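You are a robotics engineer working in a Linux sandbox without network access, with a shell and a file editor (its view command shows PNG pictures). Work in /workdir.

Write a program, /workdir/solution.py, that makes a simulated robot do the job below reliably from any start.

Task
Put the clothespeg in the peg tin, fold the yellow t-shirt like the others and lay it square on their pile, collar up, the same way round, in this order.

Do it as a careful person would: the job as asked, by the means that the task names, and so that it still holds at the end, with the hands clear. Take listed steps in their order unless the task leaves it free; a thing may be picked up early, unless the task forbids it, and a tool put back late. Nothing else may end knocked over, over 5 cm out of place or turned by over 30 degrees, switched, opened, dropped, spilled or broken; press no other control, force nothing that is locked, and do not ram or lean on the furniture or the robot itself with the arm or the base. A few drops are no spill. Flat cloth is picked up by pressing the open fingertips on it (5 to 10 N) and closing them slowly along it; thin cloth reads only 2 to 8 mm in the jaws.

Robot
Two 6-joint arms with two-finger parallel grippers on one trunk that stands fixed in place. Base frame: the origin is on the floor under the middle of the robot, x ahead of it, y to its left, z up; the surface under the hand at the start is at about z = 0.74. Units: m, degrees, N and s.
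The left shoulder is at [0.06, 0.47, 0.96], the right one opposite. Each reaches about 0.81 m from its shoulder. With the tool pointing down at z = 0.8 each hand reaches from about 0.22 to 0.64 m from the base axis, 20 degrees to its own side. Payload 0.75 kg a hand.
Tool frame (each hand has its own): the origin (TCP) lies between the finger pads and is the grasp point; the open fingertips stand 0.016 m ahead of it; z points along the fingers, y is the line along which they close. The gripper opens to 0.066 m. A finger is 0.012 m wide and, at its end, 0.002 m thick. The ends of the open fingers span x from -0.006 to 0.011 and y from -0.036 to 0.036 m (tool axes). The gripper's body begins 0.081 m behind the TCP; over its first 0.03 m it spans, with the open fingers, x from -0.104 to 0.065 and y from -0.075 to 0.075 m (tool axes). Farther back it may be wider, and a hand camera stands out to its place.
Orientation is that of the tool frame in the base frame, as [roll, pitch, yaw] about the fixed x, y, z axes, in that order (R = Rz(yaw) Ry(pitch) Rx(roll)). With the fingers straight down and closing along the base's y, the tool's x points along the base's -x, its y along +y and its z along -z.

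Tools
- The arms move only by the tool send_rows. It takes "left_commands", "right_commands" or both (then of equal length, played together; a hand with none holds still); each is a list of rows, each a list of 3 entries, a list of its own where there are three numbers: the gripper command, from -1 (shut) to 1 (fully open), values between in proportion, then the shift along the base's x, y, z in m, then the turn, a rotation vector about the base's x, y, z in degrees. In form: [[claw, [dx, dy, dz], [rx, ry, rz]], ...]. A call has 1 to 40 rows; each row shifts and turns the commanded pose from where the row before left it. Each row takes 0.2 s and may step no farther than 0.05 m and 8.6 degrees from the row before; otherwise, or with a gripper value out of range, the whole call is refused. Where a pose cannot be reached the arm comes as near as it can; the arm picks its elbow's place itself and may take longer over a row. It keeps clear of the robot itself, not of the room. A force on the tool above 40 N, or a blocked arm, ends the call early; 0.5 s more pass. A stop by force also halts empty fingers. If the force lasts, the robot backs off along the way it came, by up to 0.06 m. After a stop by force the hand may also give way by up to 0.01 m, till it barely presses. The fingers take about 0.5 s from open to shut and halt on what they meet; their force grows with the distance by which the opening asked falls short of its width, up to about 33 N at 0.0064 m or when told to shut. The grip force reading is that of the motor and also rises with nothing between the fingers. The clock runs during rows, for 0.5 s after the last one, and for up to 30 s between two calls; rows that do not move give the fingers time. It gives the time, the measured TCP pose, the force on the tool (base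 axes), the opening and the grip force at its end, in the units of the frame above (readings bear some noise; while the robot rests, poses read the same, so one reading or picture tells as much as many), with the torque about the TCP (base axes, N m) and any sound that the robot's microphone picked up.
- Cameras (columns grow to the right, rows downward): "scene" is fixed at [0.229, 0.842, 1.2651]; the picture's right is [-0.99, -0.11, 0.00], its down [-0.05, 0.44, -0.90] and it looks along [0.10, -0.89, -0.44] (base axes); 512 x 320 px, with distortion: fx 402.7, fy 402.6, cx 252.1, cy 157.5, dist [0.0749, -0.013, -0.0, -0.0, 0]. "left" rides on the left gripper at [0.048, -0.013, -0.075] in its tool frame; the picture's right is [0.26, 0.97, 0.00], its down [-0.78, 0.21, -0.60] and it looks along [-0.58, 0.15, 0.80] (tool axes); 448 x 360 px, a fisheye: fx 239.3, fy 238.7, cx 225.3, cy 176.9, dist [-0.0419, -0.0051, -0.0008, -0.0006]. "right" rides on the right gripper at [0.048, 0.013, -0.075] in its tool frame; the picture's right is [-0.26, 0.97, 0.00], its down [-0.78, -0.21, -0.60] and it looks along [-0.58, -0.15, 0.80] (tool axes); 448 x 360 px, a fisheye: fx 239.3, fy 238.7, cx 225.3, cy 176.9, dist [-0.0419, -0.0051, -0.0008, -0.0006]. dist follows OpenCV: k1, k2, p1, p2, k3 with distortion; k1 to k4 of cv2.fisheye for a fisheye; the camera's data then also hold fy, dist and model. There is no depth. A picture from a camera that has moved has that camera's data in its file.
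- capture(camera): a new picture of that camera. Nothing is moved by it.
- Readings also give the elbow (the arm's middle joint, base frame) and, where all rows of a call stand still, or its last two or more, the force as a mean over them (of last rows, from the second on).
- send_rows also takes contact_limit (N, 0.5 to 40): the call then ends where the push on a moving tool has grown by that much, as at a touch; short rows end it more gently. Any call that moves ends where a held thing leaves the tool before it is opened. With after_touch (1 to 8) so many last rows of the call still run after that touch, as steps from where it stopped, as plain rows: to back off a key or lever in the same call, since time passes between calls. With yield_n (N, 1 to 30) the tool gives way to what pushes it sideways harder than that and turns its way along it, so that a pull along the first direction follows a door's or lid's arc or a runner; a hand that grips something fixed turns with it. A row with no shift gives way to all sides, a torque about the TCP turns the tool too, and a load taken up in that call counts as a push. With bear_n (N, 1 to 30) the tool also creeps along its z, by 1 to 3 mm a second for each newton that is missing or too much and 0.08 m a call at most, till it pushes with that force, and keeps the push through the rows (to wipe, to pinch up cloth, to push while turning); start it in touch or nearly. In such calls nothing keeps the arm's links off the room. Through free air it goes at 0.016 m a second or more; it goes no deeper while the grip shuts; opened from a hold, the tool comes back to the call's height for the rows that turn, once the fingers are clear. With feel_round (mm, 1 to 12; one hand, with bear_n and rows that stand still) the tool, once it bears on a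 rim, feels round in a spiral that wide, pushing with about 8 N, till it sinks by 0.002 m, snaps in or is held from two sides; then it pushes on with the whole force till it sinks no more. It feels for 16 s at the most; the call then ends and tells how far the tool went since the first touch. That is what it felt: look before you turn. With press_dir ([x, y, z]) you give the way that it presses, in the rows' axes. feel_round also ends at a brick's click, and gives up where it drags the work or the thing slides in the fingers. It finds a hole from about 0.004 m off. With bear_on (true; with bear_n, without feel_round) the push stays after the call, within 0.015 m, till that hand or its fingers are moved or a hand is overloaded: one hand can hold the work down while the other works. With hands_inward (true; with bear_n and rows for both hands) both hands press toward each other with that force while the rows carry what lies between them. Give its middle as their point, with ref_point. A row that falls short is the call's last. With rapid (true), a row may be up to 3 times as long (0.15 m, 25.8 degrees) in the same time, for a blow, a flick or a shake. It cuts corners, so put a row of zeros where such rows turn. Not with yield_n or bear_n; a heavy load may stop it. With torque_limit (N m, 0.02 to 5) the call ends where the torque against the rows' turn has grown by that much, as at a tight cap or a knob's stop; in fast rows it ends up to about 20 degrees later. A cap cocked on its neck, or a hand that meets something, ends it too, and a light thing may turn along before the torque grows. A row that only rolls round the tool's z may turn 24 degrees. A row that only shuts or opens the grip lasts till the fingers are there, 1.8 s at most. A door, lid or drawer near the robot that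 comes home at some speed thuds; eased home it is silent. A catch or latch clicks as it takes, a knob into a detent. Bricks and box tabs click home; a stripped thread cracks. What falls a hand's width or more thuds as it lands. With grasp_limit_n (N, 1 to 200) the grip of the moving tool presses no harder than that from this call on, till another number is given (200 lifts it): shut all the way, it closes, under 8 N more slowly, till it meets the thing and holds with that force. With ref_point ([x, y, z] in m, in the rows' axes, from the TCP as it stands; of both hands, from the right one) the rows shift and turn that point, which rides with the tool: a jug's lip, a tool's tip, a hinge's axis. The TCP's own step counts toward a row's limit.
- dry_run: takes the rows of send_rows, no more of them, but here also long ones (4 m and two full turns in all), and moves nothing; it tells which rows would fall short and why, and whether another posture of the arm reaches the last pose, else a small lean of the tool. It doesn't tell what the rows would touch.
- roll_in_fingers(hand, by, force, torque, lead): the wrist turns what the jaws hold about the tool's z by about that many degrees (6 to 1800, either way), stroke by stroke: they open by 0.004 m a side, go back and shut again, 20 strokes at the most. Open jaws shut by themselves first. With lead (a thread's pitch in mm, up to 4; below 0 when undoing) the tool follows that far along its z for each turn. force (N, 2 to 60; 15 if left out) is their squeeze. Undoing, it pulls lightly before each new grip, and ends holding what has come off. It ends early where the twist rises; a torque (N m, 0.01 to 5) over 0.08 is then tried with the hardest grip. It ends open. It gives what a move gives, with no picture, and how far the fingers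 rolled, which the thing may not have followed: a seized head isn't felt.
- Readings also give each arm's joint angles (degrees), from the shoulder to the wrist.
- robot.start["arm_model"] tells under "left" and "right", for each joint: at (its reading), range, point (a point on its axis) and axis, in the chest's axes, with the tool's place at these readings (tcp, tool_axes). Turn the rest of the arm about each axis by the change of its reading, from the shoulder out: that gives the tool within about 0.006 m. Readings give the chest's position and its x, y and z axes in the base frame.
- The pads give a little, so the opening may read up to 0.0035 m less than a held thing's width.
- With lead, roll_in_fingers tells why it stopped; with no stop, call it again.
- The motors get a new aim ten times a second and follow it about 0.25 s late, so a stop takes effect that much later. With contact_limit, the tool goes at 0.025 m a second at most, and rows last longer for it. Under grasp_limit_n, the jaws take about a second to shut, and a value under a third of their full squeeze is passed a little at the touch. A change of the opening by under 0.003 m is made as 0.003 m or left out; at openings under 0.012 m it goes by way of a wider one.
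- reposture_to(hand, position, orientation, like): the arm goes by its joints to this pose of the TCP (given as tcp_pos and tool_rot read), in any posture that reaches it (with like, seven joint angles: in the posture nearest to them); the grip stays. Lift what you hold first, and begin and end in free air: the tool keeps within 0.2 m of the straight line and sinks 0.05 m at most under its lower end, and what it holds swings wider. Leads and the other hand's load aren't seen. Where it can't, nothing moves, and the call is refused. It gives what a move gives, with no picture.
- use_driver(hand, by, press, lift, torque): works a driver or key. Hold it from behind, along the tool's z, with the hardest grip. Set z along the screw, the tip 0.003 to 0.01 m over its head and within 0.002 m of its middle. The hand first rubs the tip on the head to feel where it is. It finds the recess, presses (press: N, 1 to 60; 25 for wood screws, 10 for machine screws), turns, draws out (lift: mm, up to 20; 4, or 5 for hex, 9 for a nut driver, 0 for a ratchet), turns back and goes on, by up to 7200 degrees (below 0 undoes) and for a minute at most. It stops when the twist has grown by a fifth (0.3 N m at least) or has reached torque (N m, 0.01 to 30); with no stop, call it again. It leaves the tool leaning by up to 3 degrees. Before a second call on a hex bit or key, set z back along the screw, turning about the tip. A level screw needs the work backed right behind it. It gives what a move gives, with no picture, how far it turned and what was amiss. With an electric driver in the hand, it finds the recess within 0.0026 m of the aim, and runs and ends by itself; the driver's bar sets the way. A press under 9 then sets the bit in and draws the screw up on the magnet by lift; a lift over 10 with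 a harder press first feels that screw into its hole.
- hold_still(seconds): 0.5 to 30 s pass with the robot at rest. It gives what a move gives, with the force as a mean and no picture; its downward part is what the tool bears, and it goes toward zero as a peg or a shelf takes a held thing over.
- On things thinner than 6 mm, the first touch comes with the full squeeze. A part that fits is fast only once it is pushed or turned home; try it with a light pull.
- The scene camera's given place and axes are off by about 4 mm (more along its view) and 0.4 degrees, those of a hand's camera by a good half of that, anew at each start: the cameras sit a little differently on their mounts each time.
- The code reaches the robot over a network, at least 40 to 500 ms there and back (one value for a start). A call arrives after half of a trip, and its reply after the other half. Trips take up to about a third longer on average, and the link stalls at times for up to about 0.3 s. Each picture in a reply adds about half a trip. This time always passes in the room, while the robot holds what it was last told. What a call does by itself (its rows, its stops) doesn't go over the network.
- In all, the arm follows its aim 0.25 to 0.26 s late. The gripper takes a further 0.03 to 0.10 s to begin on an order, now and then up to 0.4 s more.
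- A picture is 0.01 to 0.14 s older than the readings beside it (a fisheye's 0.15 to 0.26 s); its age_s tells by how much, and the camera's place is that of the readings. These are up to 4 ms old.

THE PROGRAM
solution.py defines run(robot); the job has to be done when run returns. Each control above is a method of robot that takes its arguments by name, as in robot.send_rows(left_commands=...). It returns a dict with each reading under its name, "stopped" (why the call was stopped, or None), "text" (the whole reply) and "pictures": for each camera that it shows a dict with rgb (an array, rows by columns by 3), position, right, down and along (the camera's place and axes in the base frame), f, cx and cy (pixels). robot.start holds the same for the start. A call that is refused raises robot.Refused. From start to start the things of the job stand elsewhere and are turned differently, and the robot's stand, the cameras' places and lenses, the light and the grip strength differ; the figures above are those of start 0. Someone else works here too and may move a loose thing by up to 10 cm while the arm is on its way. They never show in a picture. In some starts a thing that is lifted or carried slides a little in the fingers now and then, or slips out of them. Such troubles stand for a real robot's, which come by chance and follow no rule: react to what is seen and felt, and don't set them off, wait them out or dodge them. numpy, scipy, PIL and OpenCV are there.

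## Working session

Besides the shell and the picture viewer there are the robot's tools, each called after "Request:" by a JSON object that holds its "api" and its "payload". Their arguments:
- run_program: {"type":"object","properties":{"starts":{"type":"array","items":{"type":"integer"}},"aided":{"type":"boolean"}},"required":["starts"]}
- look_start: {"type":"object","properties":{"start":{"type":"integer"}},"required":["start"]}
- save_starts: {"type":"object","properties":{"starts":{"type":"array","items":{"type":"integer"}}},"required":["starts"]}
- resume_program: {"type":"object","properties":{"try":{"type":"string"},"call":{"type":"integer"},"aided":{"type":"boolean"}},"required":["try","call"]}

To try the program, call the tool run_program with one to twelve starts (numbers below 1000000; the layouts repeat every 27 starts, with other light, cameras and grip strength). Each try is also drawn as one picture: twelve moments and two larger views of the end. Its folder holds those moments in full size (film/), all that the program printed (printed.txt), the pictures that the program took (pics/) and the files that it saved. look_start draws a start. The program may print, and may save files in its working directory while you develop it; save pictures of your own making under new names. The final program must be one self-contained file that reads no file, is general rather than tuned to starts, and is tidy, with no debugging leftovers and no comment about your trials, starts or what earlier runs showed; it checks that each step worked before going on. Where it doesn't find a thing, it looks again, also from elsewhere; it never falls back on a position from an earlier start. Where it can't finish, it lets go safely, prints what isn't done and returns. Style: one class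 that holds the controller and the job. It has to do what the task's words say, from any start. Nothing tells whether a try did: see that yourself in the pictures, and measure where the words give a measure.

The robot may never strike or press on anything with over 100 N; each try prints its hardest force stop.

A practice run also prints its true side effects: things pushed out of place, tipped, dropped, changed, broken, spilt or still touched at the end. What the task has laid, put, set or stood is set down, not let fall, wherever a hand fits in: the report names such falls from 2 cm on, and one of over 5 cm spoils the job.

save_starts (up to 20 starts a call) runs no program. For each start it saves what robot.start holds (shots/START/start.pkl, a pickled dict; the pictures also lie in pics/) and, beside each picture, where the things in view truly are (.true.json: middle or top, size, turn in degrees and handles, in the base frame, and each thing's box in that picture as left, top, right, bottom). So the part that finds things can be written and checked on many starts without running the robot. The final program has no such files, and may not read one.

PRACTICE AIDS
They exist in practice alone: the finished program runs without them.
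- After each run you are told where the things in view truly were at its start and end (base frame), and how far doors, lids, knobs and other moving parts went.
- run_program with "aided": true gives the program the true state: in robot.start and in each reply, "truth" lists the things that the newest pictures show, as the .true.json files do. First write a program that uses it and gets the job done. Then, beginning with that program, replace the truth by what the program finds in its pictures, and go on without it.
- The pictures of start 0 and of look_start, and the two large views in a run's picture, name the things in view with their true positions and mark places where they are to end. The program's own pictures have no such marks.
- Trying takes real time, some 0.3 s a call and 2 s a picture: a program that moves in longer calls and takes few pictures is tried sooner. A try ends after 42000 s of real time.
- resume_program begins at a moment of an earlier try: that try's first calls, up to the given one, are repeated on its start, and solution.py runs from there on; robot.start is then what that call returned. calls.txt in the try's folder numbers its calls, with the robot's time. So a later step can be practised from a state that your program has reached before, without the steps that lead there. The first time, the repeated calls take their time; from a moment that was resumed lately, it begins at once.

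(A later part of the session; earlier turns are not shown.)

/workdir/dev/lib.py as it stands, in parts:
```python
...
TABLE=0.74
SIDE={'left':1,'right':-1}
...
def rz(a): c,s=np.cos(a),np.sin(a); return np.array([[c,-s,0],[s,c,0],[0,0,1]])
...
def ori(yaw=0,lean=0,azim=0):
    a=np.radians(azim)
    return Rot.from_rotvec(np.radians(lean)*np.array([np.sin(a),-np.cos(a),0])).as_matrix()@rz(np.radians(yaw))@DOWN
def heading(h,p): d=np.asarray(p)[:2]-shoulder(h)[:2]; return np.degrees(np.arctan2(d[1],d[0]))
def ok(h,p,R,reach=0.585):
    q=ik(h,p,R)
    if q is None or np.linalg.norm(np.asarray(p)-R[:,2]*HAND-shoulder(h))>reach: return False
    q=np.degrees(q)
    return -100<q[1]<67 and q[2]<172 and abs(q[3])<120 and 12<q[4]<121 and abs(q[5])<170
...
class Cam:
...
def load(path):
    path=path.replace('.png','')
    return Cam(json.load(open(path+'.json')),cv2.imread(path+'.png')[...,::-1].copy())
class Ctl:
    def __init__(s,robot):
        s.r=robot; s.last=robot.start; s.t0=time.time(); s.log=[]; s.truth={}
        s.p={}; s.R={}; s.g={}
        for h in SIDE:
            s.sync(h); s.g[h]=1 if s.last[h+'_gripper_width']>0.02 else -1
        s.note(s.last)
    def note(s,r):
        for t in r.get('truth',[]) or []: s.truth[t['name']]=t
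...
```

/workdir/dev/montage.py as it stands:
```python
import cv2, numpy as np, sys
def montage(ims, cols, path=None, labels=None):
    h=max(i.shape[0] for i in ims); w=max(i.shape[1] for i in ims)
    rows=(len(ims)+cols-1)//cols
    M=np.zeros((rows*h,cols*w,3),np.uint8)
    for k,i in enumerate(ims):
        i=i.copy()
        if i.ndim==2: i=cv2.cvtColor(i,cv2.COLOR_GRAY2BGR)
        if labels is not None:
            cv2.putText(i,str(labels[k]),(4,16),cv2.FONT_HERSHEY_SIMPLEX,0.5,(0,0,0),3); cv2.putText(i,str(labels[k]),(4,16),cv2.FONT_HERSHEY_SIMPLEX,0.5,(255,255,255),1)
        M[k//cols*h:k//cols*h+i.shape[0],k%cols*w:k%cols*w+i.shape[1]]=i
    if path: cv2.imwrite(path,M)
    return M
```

Request:
{"api": "run_program", "payload": {"starts": [2,8,21], "aided": true}}

```text
start 2: the program ran to its end; ended at 38 s after 27 calls; force stops 0; side effects: none; picture: runs/005_start2/film.png
truly, at the start (base frame, m): clothespeg middle [0.415, 0.252, 0.748], turned -47.0 degrees; wash tin top [0.646, -0.209, 0.744], turned -59.0 degrees; yellow t-shirt middle [0.418, 0.508, 0.777], its own corners (two of the hem, then the upper outer ends) [[0.404, 0.486, 0.745], [0.407, 0.538, 0.746], [0.374, 0.588, 0.745], [0.472, 0.466, 0.745]], the middle of its top edge [0.411, 0.533, 0.813], 18% lying open; folded green t-shirt middle [0.38, -0.284, 0.771], turned -75.0 degrees; washing tray middle [0.413, 0.515, 0.76], turned -85.0 degrees; folded blue t-shirt middle [0.393, -0.283, 0.75], turned -77.0 degrees
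truly, at the end (base frame, m): clothespeg middle [0.656, 0.581, 0.748], turned 2.0 degrees; wash tin top [0.646, -0.209, 0.744], turned -59.0 degrees; yellow t-shirt middle [0.571, 0.143, 0.757], its own corners (two of the hem, then the upper outer ends) [[0.407, 0.132, 0.742], [0.428, 0.212, 0.75], [0.534, 0.165, 0.756], [0.569, 0.171, 0.741]], the middle of its top edge [0.648, 0.165, 0.768], 31% lying open; folded green t-shirt middle [0.38, -0.284, 0.771], turned -75.0 degrees; folded blue t-shirt middle [0.393, -0.283, 0.75], turned -77.0 degrees
, 0.745], [0.472, 0.466, 0.745]], 'neck': [0.411, 0.533, 0.813], 'top_z': 0.849, 'lies_open': 0.18}
[18.8 s, 5 rows, real 110] {} 
    left [0.421 0.528 0.825] err [-1. -1. -1.] rot err 0.4 F [0.7, 0.1, 0.8] w 0.0048
mid 0.1005
[22.8 s, 17 rows, real 54] {} 
    left [0.36  0.151 1.2  ] err [-0.  1. -9.] rot err 1.3 F [-2.1, 3.6, -3.5] w 0.0048
    right [ 0.33 -0.3   0.98] err [0. 2. 8.] rot err 1.7 F [3.3, 1.8, 1.4] w 0.0659
cap right  {'own_corners': [[0.393, 0.063, 0.84], [0.413, 0.168, 0.892], [0.368, 0.158, 1.021], [0.441, 0.155, 0.995]], 'neck': [0.355, 0.149, 1.17], 'top_z': 1.201, 'lies_open': 0.13}
cap scene  {'own_corners': [[0.403, 0.128, 0.831], [0.418, 0.219, 0.902], [0.373, 0.177, 1.024], [0.439, 0.189, 0.999]], 'neck': [0.355, 0.148, 1.171], 'top_z': 1.202, 'lies_open': 0.1}
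[26.3 s, 12 rows, real 36] {} 
    left [0.66  0.151 0.79 ] err [-8.  1. -8.] rot err 1.0 F [-7.2, 3.3, 1.9] w 0.0048
[28.4 s, 5 rows, real 28] {} 
    left [0.66  0.151 0.89 ] err [ -6.   1. -31.] rot err 2.8 F [1.1, -0.5, -2.0] w 0.0659
[30.6 s, 8 rows, real 6] {} 
    left [0.38 0.3  1.1 ] err [ 6. -1. -5.] rot err 1.3 F [3.3, -2.0, 2.0] w 0.0659
    right [ 0.38 -0.15  1.1 ] err [ 0. -0.  5.] rot err 1.4 F [-4.2, -3.8, -3.4] w 0.0659
cap left  {'own_corners': [[0.407, 0.132, 0.742], [0.428, 0.212, 0.75], [0.534, 0.165, 0.756], [0.569, 0.171, 0.741]], 'neck': [0.648, 0.165, 0.768], 'top_z': 0.801, 'lies_open': 0.31}
cap right  {'own_corners': [[0.407, 0.132, 0.742], [0.428, 0.212, 0.75], [0.534, 0.165, 0.756], [0.569, 0.171, 0.741]], 'neck': [0.648, 0.165, 0.768], 'top_z': 0.801, 'lies_open': 0.31}
cap scene  {'own_corners': [[0.407, 0.132, 0.742], [0.428, 0.212, 0.75], [0.534, 0.165, 0.756], [0.569, 0.171, 0.741]], 'neck': [0.648, 0.165, 0.768], 'top_z': 0.801, 'lies_open': 0.31}
[36.1 s, 21 rows, real 8] {} 
    left [0.48 0.18 1.15] err [ 4. -1. -6.] rot err 2.4 F [1.0, 0.7, 0.7] w 0.0659
    right [ 0.33 -0.3   1.1 ] err [2. 4. 7.] rot err 0.9 F [4.0, 1.4, 1.4] w 0.0659
cap left  {'own_corners': [[0.407, 0.132, 0.742], [0.428, 0.212, 0.75], [0.534, 0.165, 0.756], [0.569, 0.171, 0.741]], 'neck': [0.648, 0.165, 0.768], 'top_z': 0.801, 'lies_open': 0.31}
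[37.5 s, 1 rows, real 2] {} 
    left [0.48 0.18 1.15] err [ 4. -1. -6.] rot err 2.2 F [0.2, -1.0, 2.0] w 0.0
cap left  {'own_corners': [[0.407, 0.132, 0.742], [0.428, 0.212, 0.75], [0.534, 0.165, 0.756], [0.569, 0.171, 0.741]], 'neck': [0.648, 0.165, 0.768], 'top_z': 0.801, 'lies_open': 0.31}
end 1798492620.257348

start 8: the program ran to its end; ended at 46 s after 27 calls; force stops 0; side effects: none; picture: runs/005_start8/film.png
truly, at the start (base frame, m): clothespeg middle [0.511, 0.195, 0.748], turned -59.0 degrees; wash tin top [0.742, -0.307, 0.744], turned -69.0 degrees; yellow t-shirt middle [0.579, 0.42, 0.777], its own corners (two of the hem, then the upper outer ends) [[0.57, 0.396, 0.745], [0.563, 0.448, 0.746], [0.522, 0.49, 0.745], [0.641, 0.389, 0.745]], the middle of its top edge [0.568, 0.444, 0.813], 18% lying open; washing tray middle [0.573, 0.426, 0.76], turned -74.0 degrees; folded green t-shirt middle [0.512, -0.324, 0.771], turned -91.0 degrees; folded blue t-shirt middle [0.523, -0.333, 0.75], turned -94.0 degrees
truly, at the end (base frame, m): clothespeg middle [0.657, 0.585, 0.748], turned 5.0 degrees; wash tin top [0.742, -0.307, 0.744], turned -69.0 degrees; yellow t-shirt middle [0.603, 0.083, 0.768], its own corners (two of the hem, then the upper outer ends) [[0.586, 0.038, 0.742], [0.542, 0.092, 0.745], [0.545, 0.051, 0.745], [0.67, 0.143, 0.743]], the middle of its top edge [0.529, 0.163, 0.742], 23% lying open; folded green t-shirt middle [0.512, -0.324, 0.771], turned -91.0 degrees; folded blue t-shirt middle [0.523, -0.333, 0.75], turned -94.0 degrees
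'lies_open': 0.12}
cap scene  {'own_corners': [[0.414, 0.02, 0.798], [0.356, 0.053, 0.784], [0.275, 0.047, 0.964], [0.381, 0.122, 0.976]], 'neck': [0.354, 0.065, 1.166], 'top_z': 1.198, 'lies_open': 0.14}
   !! unreachable? left [0.62  0.079 1.1  ] None
[34.2 s, 16 rows, real 20] {} 
     ['left hand out of reach, approached as far as the arm can: row 6 (row 6: the arm is stretched; short by 0.011 m and 1.0 degrees)']
    left [0.3   0.079 0.79 ] err [308.  -1. 308.] rot err 44.0 F [-2.4, 2.2, -2.0] w 0.0026
   !! unreachable? left [0.608 0.078 1.098] [37. 50. 14. -5. 73. 37.]
   !! unreachable? left [0.608 0.078 1.198] None
[36.0 s, 5 rows, real 18] {} 
     ['left hand out of reach, approached as far as the arm can: row 3 (row 3: the arm is stretched; short by 0.03 m and 0.0 degrees)']
    left [0.608 0.078 1.198] err [  -1.    1. -101.] rot err 0.3 F [-2.7, 1.6, 0.3] w 0.066
[38.6 s, 7 rows, real 8] {} 
    left [0.38  0.229 1.1  ] err [6. 3. 5.] rot err 1.5 F [3.1, -3.0, 2.4] w 0.066
    right [ 0.38  -0.221  1.1  ] err [-0. -3.  4.] rot err 1.6 F [-3.4, -3.8, -3.5] w 0.066
cap left  {'own_corners': [[0.586, 0.038, 0.742], [0.542, 0.092, 0.745], [0.545, 0.051, 0.745], [0.67, 0.143, 0.743]], 'neck': [0.529, 0.163, 0.742], 'top_z': 0.829, 'lies_open': 0.23}
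cap right  {'own_corners': [[0.586, 0.038, 0.742], [0.542, 0.092, 0.745], [0.545, 0.051, 0.745], [0.67, 0.143, 0.743]], 'neck': [0.529, 0.163, 0.742], 'top_z': 0.829, 'lies_open': 0.23}
cap scene  {'own_corners': [[0.586, 0.038, 0.742], [0.542, 0.092, 0.745], [0.545, 0.051, 0.745], [0.67, 0.143, 0.743]], 'neck': [0.529, 0.163, 0.742], 'top_z': 0.829, 'lies_open': 0.23}
[43.3 s, 21 rows, real 5] {} 
     ['left hand out of reach, approached as far as the arm can: row 10 (row 10: the arm is stretched; short by 0.007 m and 3.0 degrees)']
    left [0.48  0.109 1.15 ] err [-2.  6.  3.] rot err 88.3 F [-1.2, 1.8, -1.6] w 0.066
    right [ 0.33 -0.3   1.1 ] err [1. 3. 5.] rot err 1.1 F [3.0, 2.8, 2.6] w 0.066
cap left  {'own_corners': [[0.586, 0.038, 0.742], [0.542, 0.092, 0.745], [0.545, 0.051, 0.745], [0.67, 0.143, 0.743]], 'neck': [0.529, 0.163, 0.742], 'top_z': 0.829, 'lies_open': 0.23}
[45.4 s, 1 rows, real 3] {} 
    left [0.48  0.109 1.15 ] err [-2.  6.  2.] rot err 88.0 F [-0.7, 1.4, -0.1] w 0.0
cap left  {'own_corners': [[0.586, 0.038, 0.742], [0.542, 0.092, 0.745], [0.545, 0.051, 0.745], [0.67, 0.143, 0.743]], 'neck': [0.529, 0.163, 0.742], 'top_z': 0.829, 'lies_open': 0.23}
end 1798492682.8942738

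start 21: the program ran to its end; ended at 42 s after 27 calls; force stops 0; side effects: none; picture: runs/005_start21/film.png
truly, at the start (base frame, m): clothespeg middle [0.498, 0.077, 0.748], turned 50.0 degrees; wash tin top [0.675, -0.385, 0.744], turned -129.0 degrees; yellow t-shirt middle [0.453, 0.358, 0.777], its own corners (two of the hem, then the upper outer ends) [[0.438, 0.338, 0.745], [0.445, 0.389, 0.746], [0.416, 0.441, 0.745], [0.505, 0.313, 0.745]], the middle of its top edge [0.449, 0.384, 0.813], 18% lying open; washing tray middle [0.449, 0.366, 0.76], turned -89.0 degrees; folded green t-shirt middle [0.424, -0.405, 0.771], turned -94.0 degrees; folded blue t-shirt middle [0.434, -0.417, 0.75], turned -96.0 degrees
truly, at the end (base frame, m): clothespeg middle [0.429, 0.061, 0.748], turned 26.0 degrees; wash tin top [0.675, -0.385, 0.744], turned -129.0 degrees; yellow t-shirt middle [0.464, 0.063, 0.76], its own corners (two of the hem, then the upper outer ends) [[0.507, -0.147, 0.747], [0.503, -0.052, 0.741], [0.431, 0.069, 0.757], [0.518, 0.031, 0.741]], the middle of its top edge [0.453, 0.225, 0.743], 33% lying open; folded green t-shirt middle [0.424, -0.405, 0.771], turned -94.0 degrees; folded blue t-shirt middle [0.434, -0.417, 0.75], turned -96.0 degrees
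.0039
    right [ 0.33 -0.3   0.98] err [0. 2. 4.] rot err 1.5 F [2.7, 2.6, 1.2] w 0.0661
cap right  {'own_corners': [[0.447, 0.026, 0.831], [0.439, 0.117, 0.887], [0.358, 0.087, 1.02], [0.452, 0.065, 0.997]], 'neck': [0.375, 0.039, 1.169], 'top_z': 1.204, 'lies_open': 0.11}
cap scene  {'own_corners': [[0.417, -0.049, 0.836], [0.449, 0.066, 0.88], [0.364, 0.07, 1.015], [0.451, 0.033, 0.994]], 'neck': [0.375, 0.039, 1.169], 'top_z': 1.204, 'lies_open': 0.12}
[30.6 s, 13 rows, real 42] {} 
    left [0.45 0.17 0.79] err [ 8. 30. 14.] rot err 0.8 F [0.6, -1.0, 1.0] w 0.0036
[32.9 s, 5 rows, real 26] {} 
    left [0.45 0.17 0.89] err [ 4. 33. -5.] rot err 2.2 F [0.4, 0.9, -2.2] w 0.0661
[34.8 s, 5 rows, real 4] {} 
    left [0.38  0.165 1.1  ] err [13. 30. -0.] rot err 2.1 F [-0.1, 0.8, -1.1] w 0.0661
    right [ 0.38  -0.285  1.1  ] err [ 1. -1.  1.] rot err 1.6 F [-3.5, -2.6, -2.5] w 0.0661
cap left  {'own_corners': [[0.507, -0.147, 0.747], [0.503, -0.052, 0.741], [0.431, 0.069, 0.757], [0.518, 0.031, 0.741]], 'neck': [0.453, 0.225, 0.743], 'top_z': 0.801, 'lies_open': 0.33}
cap right  {'own_corners': [[0.507, -0.147, 0.747], [0.503, -0.052, 0.741], [0.431, 0.069, 0.757], [0.518, 0.031, 0.741]], 'neck': [0.453, 0.225, 0.743], 'top_z': 0.801, 'lies_open': 0.33}
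cap scene  {'own_corners': [[0.507, -0.147, 0.747], [0.503, -0.052, 0.741], [0.431, 0.069, 0.757], [0.518, 0.031, 0.741]], 'neck': [0.453, 0.225, 0.743], 'top_z': 0.801, 'lies_open': 0.33}
   !! unreachable? left [0.48  0.045 1.15 ] None
   !! unreachable? left [0.48  0.045 1.15 ] None
[39.0 s, 22 rows, real 4] {} 
     ['left hand out of reach, approached as far as the arm can: row 8 (row 8: the arm is stretched; short by 0.009 m and 4.0 degrees)']
    left [0.48  0.045 1.15 ] err [-20.  70. -10.] rot err 111.9 F [-2.5, 2.9, -0.8] w 0.0661
    right [ 0.33 -0.3   1.1 ] err [19.  6.  3.] rot err 11.1 F [3.4, 1.4, 2.0] w 0.0661
cap left  {'own_corners': [[0.507, -0.147, 0.747], [0.503, -0.052, 0.741], [0.431, 0.069, 0.757], [0.518, 0.031, 0.741]], 'neck': [0.453, 0.225, 0.743], 'top_z': 0.801, 'lies_open': 0.33}
   !! unreachable? left [0.46  0.115 1.14 ] [ 43.  39.  16.  -3. 109. -57.]
[41.0 s, 1 rows, real 2] {} 
    left [0.46  0.115 1.14 ] err [-0. -1. -0.] rot err 0.5 F [0.8, 0.3, 0.0] w 0.0
cap left  {'own_corners': [[0.507, -0.147, 0.747], [0.503, -0.052, 0.741], [0.431, 0.069, 0.757], [0.518, 0.031, 0.741]], 'neck': [0.453, 0.225, 0.743], 'top_z': 0.801, 'lies_open': 0.33}
end 1798492615.2510784
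```

```bash
cd /workdir; for s in 2 8 21; do egrep '^(begin|end|\[)' runs/005_start$s/printed.txt | tr '\n' ' ' | sed 's/{}//g'; echo; done; sed -n 1,30p runs/005_start8/printed.txt | grep -v '^cap' | cut -c1-200; python3 -c "
import sys; sys.path.insert(0,'dev')
from montage import *; from lib import *
ims=[]
for s in (2,21):
    L=pickle.load(open(f'runs/005_start{s}/log.pkl','rb'))
    for k in (6,8,9,11): ims.append(L[k]['pic']['rgb'][...,::-1])
montage(ims,4,'dev/out/m.png')
"
```

```text
begin 1798492315.6064348 [2.0 s, 7 rows, real 6]   [4.7 s, 7 rows, real 6]   [6.1 s, 3 rows, real 3]   [7.5 s, 1 rows, real 3]   [11.6 s, 17 rows, real 12]   [12.6 s, 1 rows, real 3]   [15.0 s, 9 rows, real 5]   [18.8 s, 5 rows, real 110]   [22.8 s, 17 rows, real 54]   [26.3 s, 12 rows, real 36]   [28.4 s, 5 rows, real 28]   [30.6 s, 8 rows, real 6]   [36.1 s, 21 rows, real 8]   [37.5 s, 1 rows, real 2]   end 1798492620.257348 
begin 1798492316.4504678 [1.7 s, 5 rows, real 5]   [6.0 s, 8 rows, real 6]   [8.1 s, 3 rows, real 4]   [10.2 s, 1 rows, real 5]   [14.7 s, 18 rows, real 24]   [16.0 s, 1 rows, real 47]   [18.3 s, 7 rows, real 61]   [26.0 s, 5 rows, real 79]   [30.8 s, 18 rows, real 45]   [34.2 s, 16 rows, real 20]   [36.0 s, 5 rows, real 18]   [38.6 s, 7 rows, real 8]   [43.3 s, 21 rows, real 5]   [45.4 s, 1 rows, real 3]   end 1798492682.8942738 
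begin 1798492316.2051406 [1.5 s, 4 rows, real 4]   [5.6 s, 7 rows, real 6]   [7.6 s, 3 rows, real 4]   [9.7 s, 1 rows, real 4]   [11.6 s, 20 rows, real 5]   [13.0 s, 1 rows, real 3]   [17.4 s, 16 rows, real 9]   [21.7 s, 5 rows, real 88]   [26.1 s, 17 rows, real 60]   [30.6 s, 13 rows, real 42]   [32.9 s, 5 rows, real 26]   [34.8 s, 5 rows, real 4]   [39.0 s, 22 rows, real 4]   [41.0 s, 1 rows, real 2]   end 1798492615.2510784 
begin 1798492316.4504678
[1.7 s, 5 rows, real 5] {} 
    left [0.36 0.25 1.  ] err [-3.  2. -0.] rot err 0.6 F [-2.9, 2.5, -0.5] w 0.066
    right [ 0.36 -0.25  1.  ] err [ 2. -0.  1.] rot err 0.9 F [4.3, 2.8, 0.4] w 0.066
[6.0 s, 8 rows, real 6] {} 
    left [0.511 0.195 0.868] err [-7.  0. -5.] rot err 1.3 F [-5.6, 2.9, 0.0] w 0.066
[8.1 s, 3 rows, real 4] {} 
    left [0.511 0.195 0.762] err [-4. -1. -1.] rot err 0.9 F [1.0, -0.3, 1.6] w 0.066
[10.2 s, 1 rows, real 5] {} 
    left [0.511 0.195 0.762] err [-4. -1. -4.] rot err 0.9 F [2.1, -0.6, 4.5] w 0.015
[14.7 s, 18 rows, real 24] {} 
    left [0.66  0.58  0.765] err [-7.  3.  2.] rot err 0.9 F [-5.1, -0.3, 5.3] w 0.015
[16.0 s, 1 rows, real 47] {} 
    left [0.66  0.58  0.765] err [-8.  4. -2.] rot err 0.9 F [-5.4, 0.4, 1.9] w 0.0427
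[18.3 s, 7 rows, real 61] {} 
    left [0.579 0.427 0.93 ] err [ 1.  1. -8.] rot err 0.6 F [4.2, -0.1, -0.3] w 0.0656
[26.0 s, 5 rows, real 79] {} 
    left [0.579 0.427 0.825] err [-3.  2. -1.] rot err 0.2 F [0.1, 0.6, 0.8] w 0.0027
mid 0.028999999999999977
   !! unreachable? left [0.579 0.427 1.22 ] [  6.  29.  20.  -3. 102.   5.]
[30.8 s, 18 rows, real 45] {} 
    left [0.36  0.079 1.2  ] err [ 1. -3. -5.] rot err 1.0 F [-1.4, 2.6, -3.1] w 0.0026
    right [ 0.33 -0.3   0.98] err [-2.  0.  6.] rot err 1.7 F [3.1, 2.3, 1.9] w 0.066
```

View /workdir/dev/out/m.png

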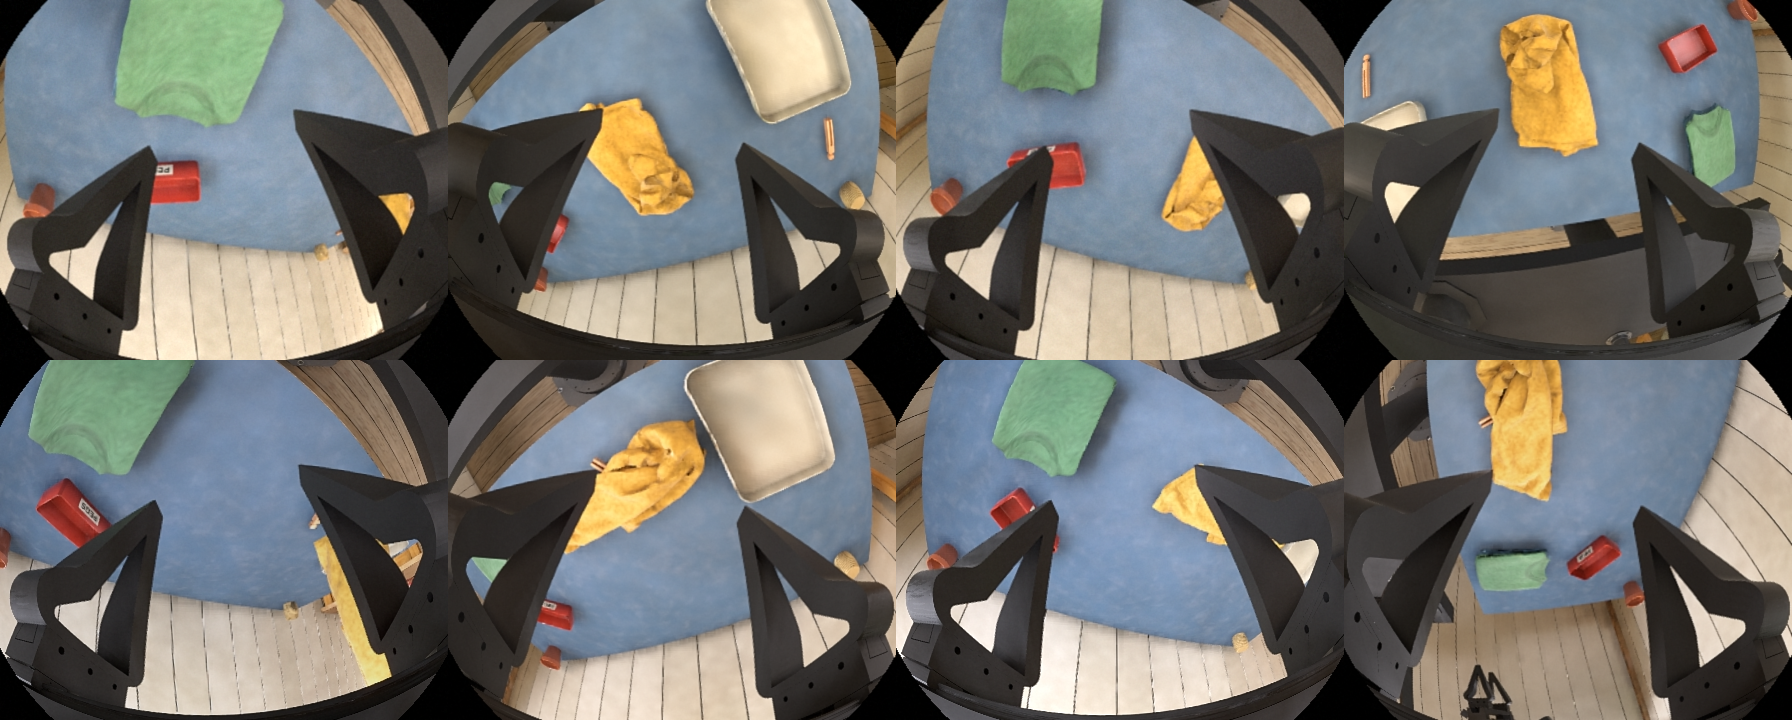

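```bash
cd /workdir; python3 - <<'E'
s=open('dev/lib.py').read()
s=s[:s.index('class Ctl:')]
s+='''
def wrap(a,p=360): return (a+p/2)%p-p/2
def unit(v): v=np.asarray(v,float); return v/(np.linalg.norm(v)+1e-12)
def ang(v): return np.degrees(np.arctan2(v[1],v[0]))
def dirv(a): return np.array([np.cos(np.radians(a)),np.sin(np.radians(a))])
def P(xy,z): return np.array([xy[0],xy[1],z],float)
def fit(h,p,R,reach=0.592):
    """R leaned outward by the least that makes p reachable"""
    if ok(h,p,R,reach): return R
    a=np.radians(heading(h,p)); ax=np.array([np.sin(a),-np.cos(a),0])
    for lean in np.arange(1,100,1.0):
        Q=Rot.from_rotvec(np.radians(lean)*ax).as_matrix()@R
        if ok(h,p,Q,reach): return Q
def pinch_ori(h,p,close,near=None,slack=90,reach=0.588):
    """level closing line as near to angle close as reach allows; returns yaw, lean"""
    az=heading(h,p); near=az if near is None else near; best=None
    for dev in sorted(np.arange(-slack,slack+1,10),key=abs):
        yaw=near+wrap(close+dev-90-near,180)
        sg=1 if abs(wrap(yaw-az))<90 else -1
        for lean in range(0,46,3):
            if ok(h,p,ori(yaw,sg*lean,yaw),reach):
                cost=abs(dev)+0.7*lean
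                if best is None or cost<best[0]: best=(cost,yaw,sg*lean)
                break
    return None if best is None else ori(best[1],best[2],best[1])
class Ctl:
    def __init__(s,robot):
        s.r=robot; s.last=robot.start; s.t0=time.time(); s.n=0; s.truth={}
        s.p={}; s.R={}; s.W={}; s.g={}; s.f=open('log.txt','w')
        for h in SIDE:
            s.sync(h); s.g[h]=s.last[h+'_gripper_width']/0.033-1 if s.last[h+'_gripper_width']>0.018 else -1
        s.note(s.last)
    def say(s,*a): print(*a,file=s.f,flush=True)
    def note(s,r):
        for t in r.get('truth',[]) or []: s.truth[t['name']]=t
    def pos(s,h): return np.array(s.last[h+'_tcp_pos'])
    def rot(s,h): return Rot.from_euler('xyz',s.last[h+'_tool_rot'],degrees=True).as_matrix()
    def sync(s,h): s.p[h]=s.pos(h); s.R[h]=s.W[h]=s.rot(h)
    def move(s,*ways,step=0.048,turn=8.4,tag='',**kw):
        hands=[h for h in SIDE if any(h in w for w in ways)]; rows={h:[] for h in hands}
        lim=3 if kw.get('rapid') else 1
        for w in ways:
            n=w.get('n',1); goal={}
            for h in hands:
                p,R,g=w.get(h,(None,None,None))
                p=s.p[h] if p is None else np.array(p,float); R=s.W[h] if R is None else R; g=s.g[h] if g is None else g
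                goal[h]=(p,R,g); n=max(n,int(np.ceil(np.linalg.norm(p-s.p[h])/w.get('step',step)-1e-6)))
            while True:
                new={}; worst=0
                for h in hands:
                    p,R,g=goal[h]; dr=Rot.from_matrix(R@s.W[h].T).as_rotvec(); last=s.R[h]; new[h]=[]
                    for i in range(1,n+1):
                        W=Rot.from_rotvec(dr*i/n).as_matrix()@s.W[h]; Q=fit(h,s.p[h]+(p-s.p[h])*i/n,W)
                        if Q is None: s.say('   !! unreachable',h,p.round(3),i,n); Q=last
                        d=Rot.from_matrix(Q@last.T).as_rotvec(degrees=True); last=Q; worst=max(worst,np.linalg.norm(d))
                        new[h].append(([float(s.g[h]+(g-s.g[h])*i/n if w.get('ramp') else g),((p-s.p[h])/n).tolist(),d.tolist()],Q))
                if worst<=turn*lim: break
                n=max(n+1,int(n*min(2,worst/turn/lim)))
                if n>80: raise RuntimeError('no path')
            for h in hands:
                rows[h]+=[r for r,_ in new[h]]; s.R[h]=new[h][-1][1]; s.p[h],s.W[h],s.g[h]=goal[h]
        t=time.time(); N=len(rows[hands[0]])
        for i in range(0,N,40):
            s.last=s.r.send_rows(**{h+'_commands':rows[h][i:i+40] for h in hands},**kw); s.note(s.last); s.n+=1
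            if s.last['stopped']: break
        L=s.last
        s.say('#%d %s [%.1f s, %d rows, real %.0f]'%(s.n,tag,L['clock'],N,time.time()-t),kw or '',L['stopped'] or '')
        extra=[l for l in L['text'].split('\\n') if not l.startswith(('clock','left_','right_','chest','left joints','right joints'))]
        if extra: s.say('    ',extra)
        for h in hands:
            s.say('   ',h,s.p[h].round(3),'err',((s.pos(h)-s.p[h])*1000).round(),'rot %.1f'%np.degrees(Rot.from_matrix(s.rot(h)@s.R[h].T).magnitude()),'F',L[h+'_contact_force'],'w',L[h+'_gripper_width'])
            if L['stopped'] or 'out of reach' in L['text']: s.sync(h)
        return L
    def cap(s,c,tag=''):
        r=s.r.capture(camera=c); s.note(r); s.n+=1
        pickle.dump(dict(cam=c,tag=tag,pic=r['pictures'][c],state={k:v for k,v in s.last.items() if k not in('pictures','text','arm_model')},truth=dict(s.truth),seen=[t['name'] for t in r.get('truth',[]) or []]),open('cap%03d_%s_%s.pkl'%(s.n,c,tag),'wb'))
        y=s.truth.get('yellow t-shirt')
        if y: s.say('#%d cap'%s.n,c,tag,*[y[k] for k in('own_corners','neck','top_z','lies_open')])
        return Cam(r['pictures'][c])
    def shirt(s): y=s.truth['yellow t-shirt']; return np.array(y['own_corners']+[y['neck'],y['centre']])
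    def pinch(s,goals,opening=1,force=6,z=TABLE,tag='pinch'):
        """goals: hand->(xy,R)"""
        tip=lambda h,d: P(goals[h][0],z)-goals[h][1][:,2]*0.016+[0,0,d]
        s.move({h:(tip(h,0.08),goals[h][1],opening) for h in goals},{h:(tip(h,0.012),None,None) for h in goals},tag=tag+' down')
        s.move({**{h:(None,None,None) for h in goals},'n':4},bear_n=force,press_dir=[0,0,-1],tag=tag+' press')
        s.move({**{h:(None,None,-1) for h in goals},'n':5,'ramp':True},bear_n=force,press_dir=[0,0,-1],tag=tag+' shut')
        for h in goals: s.p[h][2]=s.pos(h)[2]
    def stow_peg(s):
        s.move({'left':([0.36,0.2,1.0],ori(0,-20),1),'right':([0.36,-0.25,1.0],ori(0,-20),1)})
        s.cap('left'); s.cap('right')
        for k in range(6):
            peg=s.truth['clothespeg']; p=np.array(peg['centre'])
            h='right' if ok('right',P(p,0.76),ori(0,10,heading('right',p))) else 'left'
            o='left' if h=='right' else 'right'; az=heading(h,p)
            R=ori(az+wrap(peg['yaw']-az,180))
            s.move({h:(P(p,0.87),R,1),o:([0.36,0.3*SIDE[o],1.0],ori(0,-20),1)}); s.cap(h,'peg')
            if np.linalg.norm(np.array(s.truth['clothespeg']['centre'])-p)>0.005: continue
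            s.move({h:(P(p,0.76),R,1)},{h:(None,None,-1)})
            if h=='left':
                s.move({h:(P(p,0.82),R,-1)},{h:([0.35,-0.02,0.82],ori(0),-1)},{h:([0.35,-0.02,0.762],ori(0),-1)},{h:(None,None,1)},{h:([0.35,-0.02,0.85],ori(0),1)}); s.cap(h,'peg'); continue
            t=s.truth['wash tin']; c=np.array(t['top']); R2=ori(wrap(t['yaw'],180) if abs(wrap(t['yaw'],180))<70 else wrap(t['yaw']-90,180)+90)
            R2=fit(h,P(c,0.78),R2)
            s.move({h:(P(p,0.88),R,-1)},{h:(P(c,0.88),R2,-1)}); s.cap(h,'tin')
            s.move({h:(P(c,0.772),R2,-1)},{h:(None,None,-0.2)},{h:(P(c,0.88),R2,None)}); s.cap(h,'tin')
            if np.linalg.norm(np.array(s.truth['clothespeg']['centre'])-c)<0.06: break
    def look(s,tag,mid):
        s.move({'left':([0.40,mid+0.17,1.08],ori(-20,-12,-20),1),'right':([0.40,mid-0.17,1.08],ori(20,-12,20),1)},tag='look')
        s.cap('left',tag); s.cap('right',tag); s.cap('scene',tag)
'''
open('dev/lib.py','w').write(s)
E
cat > solution.py <<'E'
import sys; sys.path.insert(0,'/workdir/dev')
from lib import *
def run(robot):
    c=Ctl(robot); T=c.truth
    c.stow_peg()
    y=np.array(T['yellow t-shirt']['centre']); tr=T['washing tray']; a=np.radians(tr['yaw']+106)
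    g=y+rz(a)@[0.01,0.018,0]
    mid=(tr['centre'][1]-0.14+T['folded green t-shirt']['centre'][1]+0.11)/2
    c.say('mid',mid)
    c.move({'left':(P(g,0.95),ori(0),1),'right':([0.36,-0.33,1.0],ori(0),1)})
    c.move({'left':(P(g,0.83),None,1)},{'left':(None,None,-1),'n':2},{'left':(P(g,1.2),None,-1)},{'left':([0.40,mid-0.10,1.16],ori(-30),-1)},
           {'left':([0.42,mid-0.08,1.09],None,-1)},{'left':([0.55,mid+0.17,0.80],None,-1)},{'left':(None,None,1),'n':2},{'left':([0.55,mid+0.17,0.9],None,1)},tag='heap')
    c.look('strip1',mid)
    K=c.shirt(); i=int(np.argmax(np.linalg.norm(K[:2,:2]-K[4,:2],axis=1))); d=unit(K[4,:2]-K[i,:2]); p=K[i,:2]+d*0.02
    c.pinch({'right':(p,pinch_ori('right',P(p,0.756),ang(d)+90))})
    c.move({'right':(P(p,0.85),None,None)},tag='lift'); c.cap('right','held')
    c.move({'right':([0.45,mid-0.05,1.33],ori(30,60,45),None),'left':([0.36,0.38,1.0],ori(-50,25,-50),1)},tag='hang')
    c.cap('left','hangA'); c.cap('scene','hangA')
    c.move({'right':([0.40,mid+0.08,1.24],ori(30,60,55),None)},{'right':([0.55,mid-0.25,0.84],ori(30,0,45),None)},tag='lay')
    c.move({'left':([0.42,mid+0.17,1.05],ori(-20,-12,-20),1)}); c.cap('left','strip2'); c.cap('scene','strip2')
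    K=c.shirt(); j=2+int(np.argmax(np.linalg.norm(K[2:4,:2]-K[i,:2],axis=1))); d=unit(K[i,:2]-K[j,:2]); p=K[j,:2]+d*0.02
    c.pinch({'left':(p,pinch_ori('left',P(p,0.756),ang(d)+90))})
    w=0.20
    c.move({'left':(P(p,0.9),None,None)},{'left':([0.52,mid+w,1.08],ori(-10),None),'right':([0.52,mid-w,1.08],ori(10),None)},tag='spread'); c.cap('scene','two')
    for k in range(8):
        w+=0.015
        r=c.move({'left':([0.52,mid+w,1.08],None,None),'right':([0.52,mid-w,1.08],None,None)},tag='stretch')
        gap=c.pos('left')[1]-c.pos('right')[1]; c.say('gap',gap,2*w)
        if r['right_contact_force'][1]-r['left_contact_force'][1]>10 or 2*w-gap>0.015: break
    c.cap('scene','two'); c.cap('left','two')
    c.move({'left':([0.36,mid+w,1.02],None,None),'right':([0.36,mid-w,1.02],None,None)},{'left':([0.64,mid+w,0.80],None,None),'right':([0.64,mid-w,0.80],None,None)},
           {'left':(None,None,1),'right':(None,None,1),'n':2},{'left':([0.64,mid+w,0.9],None,None),'right':([0.64,mid-w,0.9],None,None)},tag='lay2')
    c.look('diag',mid)
E
```

```text
(no output)
```

Request:
{"api": "run_program", "payload": {"starts": [0,1,2,7,12,21], "aided": true}}

```text
start 0: the program ran to its end; ended at 94 s after 50 calls; force stops 0; side effects: none; picture: runs/006_start0/film.png
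truly, at the start (base frame, m): clothespeg middle [0.305, 0.135, 0.748], turned 12.0 degrees; yellow t-shirt middle [0.44, 0.342, 0.777], its own corners (two of the hem, then the upper outer ends) [[0.42, 0.326, 0.745], [0.442, 0.374, 0.746], [0.43, 0.432, 0.745], [0.476, 0.283, 0.745]], the middle of its top edge [0.444, 0.368, 0.813], 18% lying open; washing tray middle [0.439, 0.35, 0.76], turned -106.0 degrees; folded green t-shirt middle [0.425, -0.335, 0.771], turned -91.0 degrees; folded blue t-shirt middle [0.435, -0.344, 0.75], turned -93.0 degrees
truly, at the end (base frame, m): clothespeg middle [0.699, -0.299, 0.752], turned 80.0 degrees; wash tin top [0.69, -0.307, 0.744], turned -98.0 degrees; yellow t-shirt middle [0.576, -0.013, 0.745], its own corners (two of the hem, then the upper outer ends) [[0.623, -0.284, 0.751], [0.477, -0.032, 0.758], [0.699, 0.237, 0.748], [0.386, -0.117, 0.743]], the middle of its top edge [0.475, 0.118, 0.746], 65% lying open; folded green t-shirt middle [0.425, -0.335, 0.771], turned -91.0 degrees; folded blue t-shirt middle [0.435, -0.344, 0.75], turned -93.0 degrees; washing tray middle [0.439, 0.35, 0.76], turned -106.0 degrees; peg tin middle [0.69, -0.307, 0.762], turned -98.0 degrees

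start 1: the program crashed; ended at 66 s after 34 calls; force stops 0; side effects: wash tee is still touched; picture: runs/006_start1/film.png
truly, at the start (base frame, m): clothespeg middle [0.393, 0.107, 0.748], turned -1.0 degrees; wash tin top [0.726, -0.403, 0.744], turned -92.0 degrees; yellow t-shirt middle [0.497, 0.321, 0.777], its own corners (two of the hem, then the upper outer ends) [[0.485, 0.299, 0.745], [0.486, 0.351, 0.746], [0.45, 0.399, 0.745], [0.554, 0.282, 0.745]], the middle of its top edge [0.49, 0.346, 0.813], 18% lying open; washing tray middle [0.492, 0.328, 0.76], turned -82.0 degrees; folded green t-shirt middle [0.457, -0.416, 0.771], turned -116.0 degrees; folded blue t-shirt middle [0.461, -0.422, 0.75], turned -118.0 degrees
truly, at the end (base frame, m): clothespeg middle [0.745, -0.403, 0.752], turned 79.0 degrees; wash tin top [0.723, -0.404, 0.744], turned -93.0 degrees; yellow t-shirt middle [0.542, -0.234, 0.773], its own corners (two of the hem, then the upper outer ends) [[0.526, -0.316, 0.818], [0.555, -0.287, 0.763], [0.46, -0.1, 0.761], [0.518, -0.258, 0.741]], the middle of its top edge [0.579, -0.109, 0.742], 24% lying open; folded green t-shirt middle [0.457, -0.416, 0.771], turned -116.0 degrees; folded blue t-shirt middle [0.461, -0.422, 0.75], turned -118.0 degrees; peg tin middle [0.723, -0.404, 0.762], turned -93.0 degrees; washing tray middle [0.492, 0.328, 0.76], turned -82.0 degrees
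Traceback (most recent call last):
  File "solution.py", line 22, in run
    c.pinch({'left':(p,pinch_ori('left',P(p,0.756),ang(d)+90))})
    ~~~~~~~^^^^^^^^^^^^^^^^^^^^^^^^^^^^^^^^^^^^^^^^^^^^^^^^^^^^^
  File "/workdir/dev/lib.py", line 152, in pinch
    s.move({h:(tip(h,0.08),goals[h][1],opening) for h in goals},{h:(tip(h,0.012),None,None) for h in goals},tag=tag+' down')
               ~~~^^^^^^^^
  File "/workdir/dev/lib.py", line 151, in <lambda>
    tip=lambda h,d: P(goals[h][0],z)-goals[h][1][:,2]*0.016+[0,0,d]
                                     ~~~~~~~~~~~^^^^^
TypeError: 'NoneType' object is not subscriptable

start 2: the program ran to its end; ended at 92 s after 50 calls; force stops 0; side effects: none; picture: runs/006_start2/film.png
truly, at the start (base frame, m): clothespeg middle [0.415, 0.252, 0.748], turned -47.0 degrees; wash tin top [0.646, -0.209, 0.744], turned -59.0 degrees; yellow t-shirt middle [0.418, 0.508, 0.777], its own corners (two of the hem, then the upper outer ends) [[0.404, 0.486, 0.745], [0.407, 0.538, 0.746], [0.374, 0.588, 0.745], [0.472, 0.466, 0.745]], the middle of its top edge [0.411, 0.533, 0.813], 18% lying open; folded green t-shirt middle [0.38, -0.284, 0.771], turned -75.0 degrees; washing tray middle [0.413, 0.515, 0.76], turned -85.0 degrees; folded blue t-shirt middle [0.393, -0.283, 0.75], turned -77.0 degrees
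truly, at the end (base frame, m): yellow t-shirt middle [0.563, 0.113, 0.746], its own corners (two of the hem, then the upper outer ends) [[0.676, -0.137, 0.763], [0.477, 0.068, 0.754], [0.651, 0.382, 0.754], [0.408, -0.008, 0.741]], the middle of its top edge [0.461, 0.233, 0.742], 62% lying open; folded green t-shirt middle [0.38, -0.284, 0.771], turned -75.0 degrees; folded blue t-shirt middle [0.393, -0.283, 0.75], turned -77.0 degrees; washing tray middle [0.413, 0.515, 0.76], turned -85.0 degrees; peg tin middle [0.655, -0.201, 0.762], turned -65.0 degrees

start 7: the program ran to its end; ended at 88 s after 49 calls; force stops 0; side effects: none; picture: runs/006_start7/film.png
truly, at the start (base frame, m): clothespeg middle [0.403, 0.127, 0.748], turned -141.0 degrees; wash tin top [0.638, -0.36, 0.744], turned -86.0 degrees; yellow t-shirt middle [0.464, 0.33, 0.777], its own corners (two of the hem, then the upper outer ends) [[0.444, 0.315, 0.745], [0.467, 0.362, 0.746], [0.456, 0.421, 0.745], [0.499, 0.271, 0.745]], the middle of its top edge [0.469, 0.356, 0.813], 18% lying open; washing tray middle [0.463, 0.339, 0.76], turned -108.0 degrees; folded green t-shirt middle [0.414, -0.426, 0.771], turned -91.0 degrees; folded blue t-shirt middle [0.425, -0.436, 0.75], turned -94.0 degrees
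truly, at the end (base frame, m): clothespeg middle [0.638, -0.357, 0.752], turned -92.0 degrees; wash tin top [0.639, -0.364, 0.744], turned -86.0 degrees; yellow t-shirt middle [0.567, -0.057, 0.746], its own corners (two of the hem, then the upper outer ends) [[0.61, -0.27, 0.798], [0.471, -0.079, 0.751], [0.686, 0.175, 0.762], [0.402, -0.162, 0.741]], the middle of its top edge [0.467, 0.076, 0.742], 64% lying open; folded green t-shirt middle [0.414, -0.426, 0.771], turned -91.0 degrees; folded blue t-shirt middle [0.425, -0.436, 0.75], turned -94.0 degrees; washing tray middle [0.463, 0.339, 0.76], turned -108.0 degrees; peg tin middle [0.639, -0.364, 0.762], turned -86.0 degrees

start 12: the program ran to its end; ended at 92 s after 42 calls; force stops 0; side effects: none; picture: runs/006_start12/film.png
truly, at the start (base frame, m): clothespeg middle [0.294, 0.069, 0.748], turned 95.0 degrees; wash tin top [0.624, -0.492, 0.744], turned -127.0 degrees; yellow t-shirt middle [0.418, 0.294, 0.777], its own corners (two of the hem, then the upper outer ends) [[0.403, 0.274, 0.745], [0.411, 0.325, 0.746], [0.384, 0.378, 0.745], [0.468, 0.247, 0.745]], the middle of its top edge [0.415, 0.32, 0.813], 18% lying open; washing tray middle [0.414, 0.302, 0.76], turned -91.0 degrees; folded green t-shirt middle [0.372, -0.459, 0.771], turned -87.0 degrees; folded blue t-shirt middle [0.385, -0.465, 0.75], turned -89.0 degrees
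truly, at the end (base frame, m): yellow t-shirt middle [0.577, -0.105, 0.748], its own corners (two of the hem, then the upper outer ends) [[0.607, -0.315, 0.742], [0.646, -0.177, 0.745], [0.657, 0.15, 0.754], [0.418, -0.259, 0.742]], the middle of its top edge [0.446, -0.002, 0.742], 63% lying open; folded green t-shirt middle [0.372, -0.459, 0.771], turned -87.0 degrees; folded blue t-shirt middle [0.385, -0.465, 0.75], turned -89.0 degrees; washing tray middle [0.414, 0.302, 0.76], turned -91.0 degrees

start 21: the program crashed; ended at 78 s after 34 calls; force stops 0; side effects: wash tee is still touched; picture: runs/006_start21/film.png
truly, at the start (base frame, m): clothespeg middle [0.498, 0.077, 0.748], turned 50.0 degrees; wash tin top [0.675, -0.385, 0.744], turned -129.0 degrees; yellow t-shirt middle [0.453, 0.358, 0.777], its own corners (two of the hem, then the upper outer ends) [[0.438, 0.338, 0.745], [0.445, 0.389, 0.746], [0.416, 0.441, 0.745], [0.505, 0.313, 0.745]], the middle of its top edge [0.449, 0.384, 0.813], 18% lying open; washing tray middle [0.449, 0.366, 0.76], turned -89.0 degrees; folded green t-shirt middle [0.424, -0.405, 0.771], turned -94.0 degrees; folded blue t-shirt middle [0.434, -0.417, 0.75], turned -96.0 degrees
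truly, at the end (base frame, m): clothespeg middle [0.673, -0.384, 0.752], turned -128.0 degrees; yellow t-shirt middle [0.518, -0.151, 0.764], its own corners (two of the hem, then the upper outer ends) [[0.521, -0.298, 0.821], [0.528, -0.28, 0.763], [0.46, -0.129, 0.741], [0.546, -0.125, 0.741]], the middle of its top edge [0.511, 0.013, 0.742], 28% lying open; peg tin middle [0.675, -0.385, 0.762], turned -129.0 degrees; folded green t-shirt middle [0.424, -0.405, 0.771], turned -94.0 degrees; folded blue t-shirt middle [0.434, -0.417, 0.75], turned -96.0 degrees; washing tray middle [0.449, 0.366, 0.76], turned -89.0 degrees
Traceback (most recent call last):
  File "solution.py", line 22, in run
    c.pinch({'left':(p,pinch_ori('left',P(p,0.756),ang(d)+90))})
    ~~~~~~~^^^^^^^^^^^^^^^^^^^^^^^^^^^^^^^^^^^^^^^^^^^^^^^^^^^^^
  File "/workdir/dev/lib.py", line 152, in pinch
    s.move({h:(tip(h,0.08),goals[h][1],opening) for h in goals},{h:(tip(h,0.012),None,None) for h in goals},tag=tag+' down')
               ~~~^^^^^^^^
  File "/workdir/dev/lib.py", line 151, in <lambda>
    tip=lambda h,d: P(goals[h][0],z)-goals[h][1][:,2]*0.016+[0,0,d]
                                     ~~~~~~~~~~~^^^^^
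TypeError: 'NoneType' object is not subscriptable
```

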